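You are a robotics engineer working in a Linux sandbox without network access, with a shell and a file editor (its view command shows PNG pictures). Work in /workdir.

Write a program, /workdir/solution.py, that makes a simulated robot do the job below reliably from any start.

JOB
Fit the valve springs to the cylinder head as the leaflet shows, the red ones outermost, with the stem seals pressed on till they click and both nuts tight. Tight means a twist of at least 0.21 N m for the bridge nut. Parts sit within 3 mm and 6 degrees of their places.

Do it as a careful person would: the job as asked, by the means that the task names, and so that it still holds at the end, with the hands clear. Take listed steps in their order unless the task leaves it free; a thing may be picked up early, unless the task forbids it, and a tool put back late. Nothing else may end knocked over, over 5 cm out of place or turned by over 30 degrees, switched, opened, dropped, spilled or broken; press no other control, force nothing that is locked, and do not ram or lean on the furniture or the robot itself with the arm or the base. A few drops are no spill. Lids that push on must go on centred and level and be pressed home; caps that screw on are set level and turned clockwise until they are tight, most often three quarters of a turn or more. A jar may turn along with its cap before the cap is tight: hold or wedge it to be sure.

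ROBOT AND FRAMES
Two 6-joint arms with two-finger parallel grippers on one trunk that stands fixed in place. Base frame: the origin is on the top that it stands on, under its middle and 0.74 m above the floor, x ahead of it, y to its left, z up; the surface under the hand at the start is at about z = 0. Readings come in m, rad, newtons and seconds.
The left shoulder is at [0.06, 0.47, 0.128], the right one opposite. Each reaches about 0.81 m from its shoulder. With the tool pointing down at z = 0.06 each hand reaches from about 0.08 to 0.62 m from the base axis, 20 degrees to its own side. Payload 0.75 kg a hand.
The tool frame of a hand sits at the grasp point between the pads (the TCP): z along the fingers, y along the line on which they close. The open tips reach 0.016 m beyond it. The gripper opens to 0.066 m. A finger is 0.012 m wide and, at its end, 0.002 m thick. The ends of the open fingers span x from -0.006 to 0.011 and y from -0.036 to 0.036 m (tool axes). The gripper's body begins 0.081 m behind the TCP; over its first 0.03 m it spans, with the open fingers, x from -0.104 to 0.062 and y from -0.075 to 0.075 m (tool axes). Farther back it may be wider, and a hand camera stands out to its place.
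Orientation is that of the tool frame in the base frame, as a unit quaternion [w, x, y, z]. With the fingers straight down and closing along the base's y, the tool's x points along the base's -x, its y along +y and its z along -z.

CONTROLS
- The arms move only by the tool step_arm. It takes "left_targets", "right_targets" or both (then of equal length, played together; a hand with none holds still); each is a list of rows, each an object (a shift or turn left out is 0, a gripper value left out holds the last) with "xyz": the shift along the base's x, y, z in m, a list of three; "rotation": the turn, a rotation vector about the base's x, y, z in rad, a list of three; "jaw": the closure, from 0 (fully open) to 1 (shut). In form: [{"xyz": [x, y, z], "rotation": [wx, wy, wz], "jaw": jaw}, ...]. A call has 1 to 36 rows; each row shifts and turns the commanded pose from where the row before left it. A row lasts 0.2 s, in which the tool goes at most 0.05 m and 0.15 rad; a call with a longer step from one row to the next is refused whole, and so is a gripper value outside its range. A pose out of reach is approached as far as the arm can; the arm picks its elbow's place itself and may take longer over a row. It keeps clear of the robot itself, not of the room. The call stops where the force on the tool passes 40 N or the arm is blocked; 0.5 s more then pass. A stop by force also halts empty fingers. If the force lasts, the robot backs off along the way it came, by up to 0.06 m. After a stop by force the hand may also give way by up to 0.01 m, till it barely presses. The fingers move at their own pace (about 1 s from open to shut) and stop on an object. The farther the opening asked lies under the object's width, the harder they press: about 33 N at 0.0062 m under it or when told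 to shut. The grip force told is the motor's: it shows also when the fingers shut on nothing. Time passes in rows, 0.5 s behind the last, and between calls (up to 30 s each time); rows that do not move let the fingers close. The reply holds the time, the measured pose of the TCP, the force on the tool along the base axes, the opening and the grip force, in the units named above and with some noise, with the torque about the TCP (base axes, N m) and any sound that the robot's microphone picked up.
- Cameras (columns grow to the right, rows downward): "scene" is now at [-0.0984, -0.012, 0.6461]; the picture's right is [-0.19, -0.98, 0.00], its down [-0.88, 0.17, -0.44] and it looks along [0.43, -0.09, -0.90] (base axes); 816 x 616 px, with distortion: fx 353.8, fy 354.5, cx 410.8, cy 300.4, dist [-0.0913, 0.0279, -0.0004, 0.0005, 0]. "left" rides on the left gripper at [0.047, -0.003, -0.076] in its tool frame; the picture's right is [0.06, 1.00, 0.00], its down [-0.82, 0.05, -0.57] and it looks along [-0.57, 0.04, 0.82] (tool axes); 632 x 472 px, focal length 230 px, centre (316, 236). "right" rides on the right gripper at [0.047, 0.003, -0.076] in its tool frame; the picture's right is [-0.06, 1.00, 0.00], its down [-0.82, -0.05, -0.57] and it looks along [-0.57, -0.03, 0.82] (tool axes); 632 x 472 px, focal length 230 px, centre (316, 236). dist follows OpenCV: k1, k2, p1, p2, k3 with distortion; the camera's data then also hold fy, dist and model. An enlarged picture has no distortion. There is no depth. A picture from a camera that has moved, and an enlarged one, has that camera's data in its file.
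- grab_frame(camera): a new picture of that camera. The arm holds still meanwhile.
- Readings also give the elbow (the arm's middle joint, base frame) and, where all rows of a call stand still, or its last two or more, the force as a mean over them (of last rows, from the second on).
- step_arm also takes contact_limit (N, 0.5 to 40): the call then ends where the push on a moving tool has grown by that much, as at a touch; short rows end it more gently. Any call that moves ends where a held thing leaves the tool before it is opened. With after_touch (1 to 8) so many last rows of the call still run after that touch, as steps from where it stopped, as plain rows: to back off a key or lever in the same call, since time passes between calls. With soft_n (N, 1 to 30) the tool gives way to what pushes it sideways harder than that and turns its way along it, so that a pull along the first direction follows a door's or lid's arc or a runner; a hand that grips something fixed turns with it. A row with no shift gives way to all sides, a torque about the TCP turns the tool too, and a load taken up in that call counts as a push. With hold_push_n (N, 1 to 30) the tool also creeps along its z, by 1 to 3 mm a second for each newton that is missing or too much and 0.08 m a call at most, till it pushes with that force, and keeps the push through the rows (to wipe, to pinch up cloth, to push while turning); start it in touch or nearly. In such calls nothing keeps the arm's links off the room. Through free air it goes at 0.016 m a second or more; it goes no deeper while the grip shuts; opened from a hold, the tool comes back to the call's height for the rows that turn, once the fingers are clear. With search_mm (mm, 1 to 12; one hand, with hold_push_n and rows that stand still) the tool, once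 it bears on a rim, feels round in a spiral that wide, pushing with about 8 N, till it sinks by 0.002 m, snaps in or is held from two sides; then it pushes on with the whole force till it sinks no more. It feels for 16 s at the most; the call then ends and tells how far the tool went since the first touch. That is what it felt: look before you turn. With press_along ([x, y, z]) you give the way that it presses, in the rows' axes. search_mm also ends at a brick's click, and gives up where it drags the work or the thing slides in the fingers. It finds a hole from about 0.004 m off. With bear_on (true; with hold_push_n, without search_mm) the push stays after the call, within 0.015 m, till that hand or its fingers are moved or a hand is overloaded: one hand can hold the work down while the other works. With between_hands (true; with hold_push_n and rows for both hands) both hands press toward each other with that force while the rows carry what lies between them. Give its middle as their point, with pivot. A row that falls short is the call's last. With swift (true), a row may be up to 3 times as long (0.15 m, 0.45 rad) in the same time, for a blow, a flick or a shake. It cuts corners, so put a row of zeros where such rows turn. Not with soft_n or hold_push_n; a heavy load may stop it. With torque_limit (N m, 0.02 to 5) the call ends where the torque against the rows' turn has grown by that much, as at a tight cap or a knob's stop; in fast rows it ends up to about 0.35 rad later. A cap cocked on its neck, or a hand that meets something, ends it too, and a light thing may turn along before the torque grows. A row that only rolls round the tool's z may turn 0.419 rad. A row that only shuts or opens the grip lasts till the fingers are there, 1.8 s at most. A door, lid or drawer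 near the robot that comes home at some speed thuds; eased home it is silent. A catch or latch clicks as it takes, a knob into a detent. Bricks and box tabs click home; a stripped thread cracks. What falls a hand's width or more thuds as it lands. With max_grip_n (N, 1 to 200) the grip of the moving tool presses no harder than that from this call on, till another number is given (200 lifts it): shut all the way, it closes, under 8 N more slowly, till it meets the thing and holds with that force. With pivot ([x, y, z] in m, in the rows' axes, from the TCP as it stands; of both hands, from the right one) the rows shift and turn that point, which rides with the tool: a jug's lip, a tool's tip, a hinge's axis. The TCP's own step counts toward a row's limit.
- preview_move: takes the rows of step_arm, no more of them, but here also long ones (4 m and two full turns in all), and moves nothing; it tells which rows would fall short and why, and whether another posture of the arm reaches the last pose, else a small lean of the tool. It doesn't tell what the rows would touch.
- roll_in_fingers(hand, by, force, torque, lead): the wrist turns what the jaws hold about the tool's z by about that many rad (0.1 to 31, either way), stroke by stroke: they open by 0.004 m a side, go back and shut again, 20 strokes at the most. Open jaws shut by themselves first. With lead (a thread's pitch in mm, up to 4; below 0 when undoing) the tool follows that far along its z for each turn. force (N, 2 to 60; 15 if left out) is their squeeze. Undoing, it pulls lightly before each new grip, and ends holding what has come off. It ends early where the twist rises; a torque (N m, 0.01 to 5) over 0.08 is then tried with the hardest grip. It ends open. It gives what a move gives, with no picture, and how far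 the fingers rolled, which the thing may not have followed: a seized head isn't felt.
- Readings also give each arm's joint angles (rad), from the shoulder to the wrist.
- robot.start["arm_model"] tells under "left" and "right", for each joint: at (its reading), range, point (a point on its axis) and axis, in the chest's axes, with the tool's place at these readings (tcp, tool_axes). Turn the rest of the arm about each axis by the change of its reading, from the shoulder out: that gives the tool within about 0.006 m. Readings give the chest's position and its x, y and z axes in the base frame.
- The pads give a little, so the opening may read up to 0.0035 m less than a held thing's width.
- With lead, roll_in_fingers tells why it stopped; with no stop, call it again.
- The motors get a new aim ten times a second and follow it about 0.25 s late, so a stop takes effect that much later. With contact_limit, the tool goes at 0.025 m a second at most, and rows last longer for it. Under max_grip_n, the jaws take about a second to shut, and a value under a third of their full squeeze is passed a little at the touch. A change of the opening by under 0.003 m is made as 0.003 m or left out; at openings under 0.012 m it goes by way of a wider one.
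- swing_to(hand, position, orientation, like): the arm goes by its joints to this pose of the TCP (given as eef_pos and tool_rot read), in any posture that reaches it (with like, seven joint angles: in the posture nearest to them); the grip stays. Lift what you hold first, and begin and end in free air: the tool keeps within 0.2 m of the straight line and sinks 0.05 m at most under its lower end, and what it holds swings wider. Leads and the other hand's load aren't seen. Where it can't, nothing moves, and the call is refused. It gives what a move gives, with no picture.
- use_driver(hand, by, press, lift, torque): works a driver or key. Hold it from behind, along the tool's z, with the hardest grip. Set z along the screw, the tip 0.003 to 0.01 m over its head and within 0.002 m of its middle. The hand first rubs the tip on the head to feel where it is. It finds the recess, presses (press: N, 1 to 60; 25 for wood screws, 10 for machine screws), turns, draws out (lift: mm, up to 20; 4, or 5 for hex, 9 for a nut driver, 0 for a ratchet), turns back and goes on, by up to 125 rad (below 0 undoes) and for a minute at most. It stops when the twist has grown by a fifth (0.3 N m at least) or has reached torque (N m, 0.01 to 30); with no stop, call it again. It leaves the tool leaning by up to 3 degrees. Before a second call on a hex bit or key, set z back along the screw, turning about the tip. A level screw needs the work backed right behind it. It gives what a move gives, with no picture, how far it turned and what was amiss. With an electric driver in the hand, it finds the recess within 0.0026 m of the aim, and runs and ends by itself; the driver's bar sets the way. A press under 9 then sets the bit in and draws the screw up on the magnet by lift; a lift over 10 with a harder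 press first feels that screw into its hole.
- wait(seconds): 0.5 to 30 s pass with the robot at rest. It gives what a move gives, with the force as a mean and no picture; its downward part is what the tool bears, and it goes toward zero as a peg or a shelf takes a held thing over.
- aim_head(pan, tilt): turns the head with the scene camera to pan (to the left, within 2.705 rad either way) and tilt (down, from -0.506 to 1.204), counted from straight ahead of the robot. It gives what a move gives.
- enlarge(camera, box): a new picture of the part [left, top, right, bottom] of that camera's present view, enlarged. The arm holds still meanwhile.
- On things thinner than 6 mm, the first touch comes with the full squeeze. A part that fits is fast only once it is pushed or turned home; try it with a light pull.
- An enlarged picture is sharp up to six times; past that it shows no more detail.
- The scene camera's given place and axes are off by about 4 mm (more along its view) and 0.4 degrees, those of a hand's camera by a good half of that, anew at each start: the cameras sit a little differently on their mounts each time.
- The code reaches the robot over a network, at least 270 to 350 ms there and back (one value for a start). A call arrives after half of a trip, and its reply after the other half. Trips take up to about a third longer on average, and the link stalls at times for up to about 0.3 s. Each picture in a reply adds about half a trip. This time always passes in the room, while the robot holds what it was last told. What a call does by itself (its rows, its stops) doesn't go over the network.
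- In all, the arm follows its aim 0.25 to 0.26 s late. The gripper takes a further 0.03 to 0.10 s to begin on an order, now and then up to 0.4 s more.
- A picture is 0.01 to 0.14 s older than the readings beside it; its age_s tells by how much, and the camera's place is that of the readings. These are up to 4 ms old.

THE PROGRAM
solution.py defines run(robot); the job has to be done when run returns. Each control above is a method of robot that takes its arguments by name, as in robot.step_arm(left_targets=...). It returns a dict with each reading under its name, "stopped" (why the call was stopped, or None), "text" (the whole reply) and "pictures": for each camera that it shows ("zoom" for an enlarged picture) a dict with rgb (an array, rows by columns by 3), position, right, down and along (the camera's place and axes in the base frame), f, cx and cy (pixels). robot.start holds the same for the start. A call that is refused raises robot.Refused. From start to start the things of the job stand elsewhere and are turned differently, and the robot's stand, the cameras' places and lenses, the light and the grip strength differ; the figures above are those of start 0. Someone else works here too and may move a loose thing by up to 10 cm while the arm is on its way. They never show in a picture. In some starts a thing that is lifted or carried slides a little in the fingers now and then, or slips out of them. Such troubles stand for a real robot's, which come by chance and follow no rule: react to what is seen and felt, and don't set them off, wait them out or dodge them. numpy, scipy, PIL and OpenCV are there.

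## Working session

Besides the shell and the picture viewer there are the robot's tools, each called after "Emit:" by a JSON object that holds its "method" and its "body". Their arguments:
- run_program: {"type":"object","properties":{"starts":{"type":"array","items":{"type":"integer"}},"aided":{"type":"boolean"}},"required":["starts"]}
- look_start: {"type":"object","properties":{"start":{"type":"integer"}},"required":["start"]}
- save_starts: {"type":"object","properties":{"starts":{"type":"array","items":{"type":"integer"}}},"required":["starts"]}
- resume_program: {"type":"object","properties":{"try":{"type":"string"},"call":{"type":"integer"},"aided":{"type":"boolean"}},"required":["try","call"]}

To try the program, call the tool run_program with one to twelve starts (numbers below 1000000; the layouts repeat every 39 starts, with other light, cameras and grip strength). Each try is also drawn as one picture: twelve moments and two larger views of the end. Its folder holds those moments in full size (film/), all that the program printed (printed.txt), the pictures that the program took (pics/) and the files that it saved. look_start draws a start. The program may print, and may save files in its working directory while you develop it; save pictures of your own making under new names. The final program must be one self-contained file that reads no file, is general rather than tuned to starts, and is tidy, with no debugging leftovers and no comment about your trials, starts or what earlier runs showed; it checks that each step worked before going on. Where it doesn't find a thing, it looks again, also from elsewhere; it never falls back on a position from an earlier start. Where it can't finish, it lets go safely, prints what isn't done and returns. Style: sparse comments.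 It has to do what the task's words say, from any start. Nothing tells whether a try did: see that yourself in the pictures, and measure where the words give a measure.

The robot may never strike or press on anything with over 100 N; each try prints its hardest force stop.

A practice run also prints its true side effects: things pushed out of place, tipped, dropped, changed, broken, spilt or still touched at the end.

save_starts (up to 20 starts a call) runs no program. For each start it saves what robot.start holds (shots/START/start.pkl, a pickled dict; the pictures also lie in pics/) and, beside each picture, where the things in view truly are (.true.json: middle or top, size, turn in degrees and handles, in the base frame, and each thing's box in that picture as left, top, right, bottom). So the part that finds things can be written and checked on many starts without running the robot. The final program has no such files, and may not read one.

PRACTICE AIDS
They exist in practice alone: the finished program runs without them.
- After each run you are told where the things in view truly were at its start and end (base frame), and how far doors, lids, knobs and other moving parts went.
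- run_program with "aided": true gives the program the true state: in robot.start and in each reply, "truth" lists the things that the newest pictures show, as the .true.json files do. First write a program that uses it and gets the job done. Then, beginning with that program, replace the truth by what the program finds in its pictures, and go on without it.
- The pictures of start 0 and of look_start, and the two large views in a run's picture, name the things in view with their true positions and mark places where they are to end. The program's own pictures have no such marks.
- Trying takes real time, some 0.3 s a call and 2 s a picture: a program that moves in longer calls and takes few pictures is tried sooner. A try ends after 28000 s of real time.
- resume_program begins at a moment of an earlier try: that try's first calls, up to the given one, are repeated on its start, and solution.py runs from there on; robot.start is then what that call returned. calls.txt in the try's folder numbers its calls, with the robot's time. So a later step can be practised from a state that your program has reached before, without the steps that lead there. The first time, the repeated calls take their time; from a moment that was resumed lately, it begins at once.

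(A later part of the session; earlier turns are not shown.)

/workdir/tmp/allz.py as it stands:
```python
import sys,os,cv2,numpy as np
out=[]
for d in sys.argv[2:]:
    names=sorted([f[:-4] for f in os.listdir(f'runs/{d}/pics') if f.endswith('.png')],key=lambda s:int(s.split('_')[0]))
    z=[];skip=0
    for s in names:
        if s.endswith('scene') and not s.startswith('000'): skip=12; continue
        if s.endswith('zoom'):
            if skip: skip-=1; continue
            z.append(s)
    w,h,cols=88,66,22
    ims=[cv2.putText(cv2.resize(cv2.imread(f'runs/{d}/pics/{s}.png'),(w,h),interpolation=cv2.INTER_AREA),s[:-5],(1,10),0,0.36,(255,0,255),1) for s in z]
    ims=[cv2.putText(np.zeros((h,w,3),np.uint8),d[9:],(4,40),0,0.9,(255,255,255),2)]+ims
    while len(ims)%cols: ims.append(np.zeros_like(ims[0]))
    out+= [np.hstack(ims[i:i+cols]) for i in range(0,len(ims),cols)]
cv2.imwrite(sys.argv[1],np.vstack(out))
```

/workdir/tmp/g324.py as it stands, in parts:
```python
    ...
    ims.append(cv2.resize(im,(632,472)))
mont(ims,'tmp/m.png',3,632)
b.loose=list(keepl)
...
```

```bash
cd /workdir && sed -n 1720,2066p solution.py
```

```text
                arm.held = held


# ---------------------------------------------------------------- the job

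STEPS = [(SEAL, STEMS[::-1]), (RED, STEMS[::-3]), (BLUE, STEMS[2:0:-1]),
         (RETAINER, STEMS), (BRIDGE, (0,)), (NUT, STUDS)]
STROKE, PITCH = 2.55, 1.25 * MM
SEATED, TIGHT, FIRM = 0.1, 0.22, 0.28


class Job(Bench):

    def __init__(self, robot):
        super().__init__(robot)
        self.setbacks = Trouble, robot.Refused, ValueError, cv2.error
        self.clicked, self.tight = set(), set()

    def prepare(self, attempt):
        view = self.overview((0.0, 0.25, -0.25)[attempt % 3])
        if HEAD not in self.chart.known:
            raise Trouble("the cylinder head is not to be seen")
        for arm in self.arms[::-1]:
            self.calibrate(arm)
        view.pose = self.scene_pose()
        self.search(view, (BRIDGE, RED, BLUE, SEAL, NUT, RETAINER))
        return True

    def grounded(self, part):
        """The part at the height at which it rests on what is under it."""
        drops = np.arange(-6, 6.1, 0.25)[:, None] * MM * UP
        return Part(part.kind, shifted(part.pose, rested(part, self.solids(part), drops, 3 * MM)))

    def first_to_take(self, arm, part, seat, reluctance):
        """The part, or a loose one that is in the way of a good grip on it."""
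        def cost(other):
            solids = self.solids(part, other)
            return choose_grip(arm, self.grounded(part), seat, solids, reluctance)[0] + 1.5 * (other is not part)

        beside = [other for other in self.loose if other is not part and other.solid.gap(part.hull).min() < 0.04]
        first = min([part] + beside, key=cost) if beside else part
        if first is not part and not self.examine(arm, first):
            self.forget(first)
            raise Trouble(f"a {first.kind.name} is no longer where it was")
        return first

    def take(self, arm, part, seat, reluctance):
        """Picks a part up."""
        kind, solids, lying = part.kind, self.solids(part), self.grounded(part)
        cost, tool, width = choose_grip(arm, lying, seat, solids, reluctance)
        if not np.isfinite(cost):
            self.loose = sorted(self.loose, key=lambda other: other is part)
            raise Trouble(f"there is no room to grip a {kind.name}")
        tool, opening = opened(tool, width, solids)
        offset = shifted(tool, -lying.middle)
        ahead = shifted(offset, -offset[:3, 2] * (kind.top + LEAD))
        lifts = np.arange(0, 0.08, 0.004)[:, None] * UP
        room = clearance(solids, shifted(ahead, lying.middle + lifts), fingers(opening))
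        lift = lifts[(room > 0.007).argmax()]
        arm.shunned.append(tool)
        self.tried.append(part.middle)
        arm.jaws(opening)
        self.travel(arm, shifted(ahead, part.middle + lift))
        shot = arm.past_fingers(arm.look(around(part.middle, kind.size + 0.012)))
        if not self.recheck(shot, part, [part.pose], 0.012, LIKELY):
            raise Trouble(f"a {kind.name} is no longer where it was")
        arm.settle(shifted(ahead, part.middle + lift), UP * TIP, 1.5 * MM, 4 * MM, 3)
        if lift.any():
            arm.settle(shifted(ahead, part.middle), UP * TIP, 1.5 * MM, 3 * MM, 3, contact_limit=18)
        arm.settle(shifted(offset, part.middle), UP * TIP, 1 * MM, 0.8 * MM, 5, contact_limit=18)
        if norm(offset[:3, 3] + part.middle - arm.pose[:3, 3]) > 5 * MM:
            raise Trouble(f"the {arm.side} hand does not get at a {kind.name}")
        arm.jaws(0)
        if arm.width < width - 5 * MM:
            arm.jaws(opening)
            raise Trouble(f"the fingers missed a {kind.name}")
        self.forget(part)
        self.tried.pop()
        arm.held = Part(kind, centred(kind, inv(arm.pose) @ part.pose))
        arm.rise(0.03, 0.008)
        arm.shunned.pop()
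        self.check_load(arm)

    def aimed(self, arm, rot, y, height):
        """The tool's pose, turned about like rot, that holds its part true and that far over its seat."""
        held, seat = arm.held, self.seat(arm.held.kind, y)
        axis = rot @ held.pose[:3, 2]
        rot = shortest_turn(axis * np.sign(axis[2]), UP) @ rot
        if held.kind is BRIDGE:
            axis = rot @ held.pose[:3, 1]
            rot = shortest_turn(axis * np.sign(axis @ seat[:3, 1]), seat[:3, 1]) @ rot
        return frame(rot, seat[:3, 3] + UP * height - rot @ held.middle)

    def hover(self, arm, rot, y):
        """Brings the held part just over its stem or stud."""
        kind = arm.held.kind
        entry = kind.entry - kind.seat
        self.travel(arm, self.aimed(arm, rot, y, entry + 0.018))
        for height, within in ((6 * MM, 1.5 * MM), (5 * MM, 0.6 * MM)):
            if not self.sight(arm, arm.look()):
                self.overview()
                raise Trouble("the cylinder head is not where it was")
            self.check_load(arm)
            arm.settle(self.aimed(arm, rot, y, entry + height), carry(arm.held.pose, kind.ends), within, 3 * MM, 6)

    def let_go(self, arm):
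        part, arm.held = arm.load, None
        arm.jaws(arm.width + 0.012)
        arm.rise(0.035, 0.008)
        return part

    def put_down(self, arm, takers):
        """Sets the held part on the table, for another grip."""
        kind, tool = arm.held.kind, choose_rest(arm, takers, self.solids())
        if tool is None:
            raise Trouble(f"there is no place to put a {kind.name} down")
        arm.shunned.append(tool)
        self.travel(arm, shifted(tool, UP * 0.022))
        self.check_load(arm)
        arm.slide(shifted(tool, UP * (0.005 - carry(tool, arm.held.hull)[:, 2].min())), 0.005)
        arm.push(1.5, 2)
        arm.shunned.pop()
        self.loose.insert(0, self.let_go(arm))

    def over_seat(self, part, y):
        """How far a part is from its seat: sideways, in height and in its tilt."""
        seat = self.seat(part.kind, y)
        axis = part.pose[:3, 2] * (np.sign(part.pose[2, 2]) if part.kind.either_way else 1)
        off = part.middle - seat[:3, 3]
        return norm(off[:2]), off[2], angle(axis, UP)

    def insert(self, arm, rot, y):
        """Lets the held part down its stem or stud."""
        kind = arm.held.kind
        arm.shunned.append(self.aimed(arm, rot, y, 0))
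        self.hover(arm, rot, y)
        height = entered = kind.entry - kind.seat - 4 * MM
        arm.slide(self.aimed(arm, rot, y, height), 0.003)
        for force in (3, 5.5, 7.5):
            heard = arm.push(force, 1 + height / 0.014) + (arm.push(2, 0.8) if force > 3 else "")
            if "snap" in heard and kind is SEAL:
                self.clicked.add(y)
            self.sight(arm, arm.look())
            self.check_load(arm)
            aside, height, tilt = self.over_seat(arm.load, y)
            if aside > (4.5 if height < entered + 2 * MM else 2.2) * MM or tilt > 12 * DEG:
                break
            if height < kind.slack:
                return self.let_go(arm)
        raise Trouble(f"a {kind.name} did not go on")

    def inspect(self, arm, kind, y, height=0.0):
        """The part on this stem or stud; if it does not sit right, it counts as loose again."""
        self.fitted = [place for place in self.fitted if place != (kind, y)]
        part = Part(kind, shifted(self.seat(kind, y), UP * height))
        self.loose.insert(0, part)
        self.sight(arm, arm.look())
        shot = arm.past_fingers(arm.look(around(part.middle, kind.size + 0.012)))
        if not (self.recheck(shot, part, [part.pose], 0.01, 1.5 * LIKELY) and self.accept(part, y)):
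            raise Trouble(f"a {kind.name} does not sit right")
        return part

    def accept(self, part, y):
        """Counts a part as fitted if it sits right."""
        aside, height, tilt = self.over_seat(part, y)
        kind = part.kind
        square = aside < (5 if kind is NUT else 2.6) * MM and tilt < (10 if kind is SEAL else 5.5) * DEG
        if not (square and -3 * MM < height < kind.slack):
            return False
        self.forget(part)
        self.fitted.append((kind, y))
        return True

    def advance(self, kind, y, attempt):
        """Gets a part of this kind into its place, or a grip nearer to that."""
        seat, reluctance = self.seat(kind, y), min(0.6 * attempt, 2.5)
        arm = next((arm for arm in self.arms if arm.held), None)
        if arm is None:
            arm, part = self.find(kind, seat)
            if self.accept(part, y):
                return True
            self.take(arm, self.first_to_take(arm, part, seat, reluctance) if attempt else part, seat, reluctance)
        if arm.held.kind is not kind:
            self.put_down(arm, {arm: 0})
            return False
        costs, tools = fitting(arm, kind, arm.held.pose[None], np.array([arm.width]), seat, self.solids())
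        if costs[0] > REGRASP + reluctance:
            held, widths, _ = grips(kind)
            again = fitting(arm, kind, held[::7], widths[::7], seat, self.solids())[0].min()
            self.put_down(arm, {self.nearest_arm(seat[:3, 3]): 0, arm: min(again + reluctance, REGRASP)})
            return False
        self.insert(arm, tools[0, :3, :3], y)
        self.inspect(arm, kind, y, 7.5 * MM * (kind is NUT))
        return True

    def ensure(self, kind, y):
        if (kind, y) not in self.fitted:
            self.persist(self.advance, kind, y)

    def press_on(self, y, attempt):
        """Presses a seal home with the fingertips, either side of the stem."""
        self.ensure(SEAL, y)
        arm = self.nearest_arm(self.seat(SEAL, y)[:3, 3])
        held = held_at(DOWN, UP * SEAL.top, 3.5, 0)
        tool = best_turns(arm, self.seat(SEAL, y) @ SPINS, held[None], np.array([0.004]), self.solids())[1][0]
        arm.shunned.append(tool)
        arm.jaws(0.02)
        self.travel(arm, shifted(tool, UP * 0.04))
        self.sight(arm, arm.look())
        goal = frame(tool[:3, :3], self.seat(SEAL, y)[:3, 3] - tool[:3, :3] @ held[:3, 3])
        arm.slide(shifted(goal, UP * 0.016), 0.005)
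        arm.jaws(0.0085)
        arm.settle(shifted(goal, UP * 0.013), UP * TIP, 0.7 * MM, 3 * MM, 6)
        if "snap" in arm.push(30 if attempt else 26, 3) + arm.push(1, 2.4):
            self.clicked.add(y)
        arm.rise(0.04)
        arm.jaws(0.026)
        height = self.over_seat(self.inspect(arm, SEAL, y), y)[1]
        return y in self.clicked or attempt >= 3 and height < 0.7 * MM

    def over_nut(self, y, roll):
        self.ensure(NUT, y)
        seat = self.seat(NUT, y)[:3, 3]
        arm = self.nearest_arm(seat)
        arm.jaws(0.044)
        self.travel(arm, arm.upright(seat + UP * 0.05, roll))
        return arm

    def stroke(self, arm, nut, y, start, end, torque):
        """Turns a nut with one grip, between these angles of the wrist; tells whether the twist grew to the torque."""
        tool, short = arm.upright(nut.middle + UP * (TIP - 2.5 * MM), start), abs(end - start) < 1
        arm.settle(shifted(tool, -tool[:3, 0] * (3 if short else 1) * MM), UP * TIP, 0.8 * MM, 1.5 * MM, 5)
        arm.jaws(0)
        if arm.width < 2 * NUT.radius - 4 * MM:
            raise Trouble("the fingers missed a nut")
        gripped, unthreaded = arm.pose, self.over_seat(nut, y)[1] > 6.3 * MM
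        press = {"hold_push_n": 2.0, "press_along": [0, 0, -1]} if unthreaded else {}
        stopped = arm.roll(end, (end - start) * PITCH / 4, 0.04 if short else 0.142, torque_limit=torque, **press)
        if unthreaded and arm.pose[2, 3] > gripped[2, 3] + 3 * MM:
            arm.held = Part(NUT, centred(NUT, inv(gripped) @ nut.pose))
            self.fitted.remove((NUT, y))
            raise Trouble("a nut came off its stud")
        arm.jaws(0.044)
        if stopped and "torque" not in stopped:
            raise Trouble(f"the {arm.side} arm was stopped: {stopped}")
        return bool(stopped)

    def run_down(self, y, gap, attempt):
        """Turns a nut down to this gap over the bridge, or till it bears."""
        arm, height = self.over_nut(y, -STROKE), 4 * MM
        for _ in range(12):
            nut = self.inspect(arm, NUT, y, height)
            height = self.over_seat(nut, y)[1]
            end, low = min((height - gap) / PITCH * 2 * np.pi - STROKE, STROKE), height < 2.5 * MM
            stopped = end > 1.5 - STROKE and self.stroke(arm, nut, y, -STROKE, end, SEATED if low else TIGHT)
            if stopped and not low:
                self.stroke(arm, nut, y, arm.joints[5], -STROKE, FIRM)
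                break
            if stopped or end < STROKE:
                arm.rise(0.035, 0.008)
                return True
            arm.rise(0.012, 0.008)
            arm.roll(-STROKE, 0, 0.142)
            height -= STROKE / np.pi * PITCH
        raise Trouble("a nut does not go down its stud")

    def tighten(self, y, attempt):
        """Tightens a nut in strokes too short for the fingers to roll off it."""
        if attempt:
            self.run_down(y, -3 * MM, attempt)
        arm = self.over_nut(y, 0)
        for torque in [FIRM] * 6 + [TIGHT] * 3:
            nut = self.inspect(arm, NUT, y)
            if self.over_seat(nut, y)[1] < 2 * MM and self.stroke(arm, nut, y, 0, 0.35, torque):
                self.tight.add(y)
                break
            arm.roll(0, -MM, 0.1)
        arm.rise(0.035, 0.008)
        return y in self.tight

    def persist(self, step, *arguments):
        """Tries a step until it has worked."""
        why = "it did not work"
        for attempt in range(10):
            try:
                if step(*arguments, attempt):
                    self.poor_views, self.tried = [], []
                    for arm in self.arms:
                        arm.shunned = []
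                    return
            except self.setbacks as setback:
                why = str(setback)
                for arm in self.arms:
                    self.back_off(arm)
        raise Stuck(why)

    def back_off(self, arm):
        with suppress(*self.setbacks):
            if not arm.held and arm.width > 0.012:
                arm.jaws(arm.width + 0.004)
            if arm.pose[2, 3] < 0.2:
                arm.rise(0.03)

    def work(self):
        self.persist(self.prepare)
        for kind, places in STEPS:
            for y in places:
                self.ensure(kind, y)
                if kind is SEAL and y not in self.clicked:
                    self.persist(self.press_on, y)
            self.loose = [part for part in self.loose if part.kind is not kind]
        # A nut that bore on the bridge while the other was still high would tip it.
        for y, gap in zip(STUDS + STUDS[:1], (MM, -3 * MM, -3 * MM)):
            self.persist(self.run_down, y, gap)
        for y in STUDS:
            self.persist(self.tighten, y)

    def retire(self):
        """Sets down what is still held and takes the hands out of the way."""
        for arm in self.arms:
            with suppress(*self.setbacks):
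                if arm.held:
                    self.put_down(arm, {arm: 0})
            with suppress(*self.setbacks):
                if arm.held:
                    arm.push(2, 7)
                    self.let_go(arm)
            with suppress(*self.setbacks):
                self.park(arm)

    def undone(self):
        missing = [(kind, sum((kind, y) not in self.fitted for y in places)) for kind, places in STEPS]
        counts = [(f"{kind.name} not fitted", count) for kind, count in missing]
        counts += [("seal not heard to click", len(STEMS) - len(self.clicked)),
                   ("nut not tight", len(STUDS) - len(self.tight))]
        return [f"{count} x {what}" for what, count in counts if count]


def run(robot):
    job = Job(robot)
    try:
        job.work()
    except Stuck as stuck:
        print(f"Stopped: {stuck}.")
    job.retire()
    undone = ", ".join(job.undone())
    print(f"Not done: {undone}." if undone else "All parts are fitted and both nuts are tight.")
```

```bash
cd /workdir && ./py tmp/allz.py tmp/z1.png 047_start402 047_start410 047_start411 && ./py tmp/allz.py tmp/z2.png 047_start413 047_start414 047_start415 && ./py tmp/allz.py tmp/z3.png 048_start416 048_start417 048_start418 && ./py tmp/allz.py tmp/z4.png 048_start420 048_start421 048_start422 && cat > tmp/ends.py <<'E'
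import glob,cv2,numpy as np
ims=[]
for d in sorted(glob.glob('runs/04[78]_*')):
    f=sorted(glob.glob(d+'/film/*.png'))[-1]; im=cv2.imread(f)
    h,w=im.shape[:2]; im=im[int(h*.28):int(h*.72),int(w*.2):int(w*.85)]
    ims.append(cv2.putText(cv2.resize(im,(600,306),interpolation=cv2.INTER_CUBIC),d[-3:],(5,25),0,0.9,(255,0,255),2))
cv2.imwrite('tmp/m.png',np.vstack([np.hstack(ims[i:i+3]) for i in range(0,12,3)]))
E
./py tmp/ends.py
```

```text
(no output)
```

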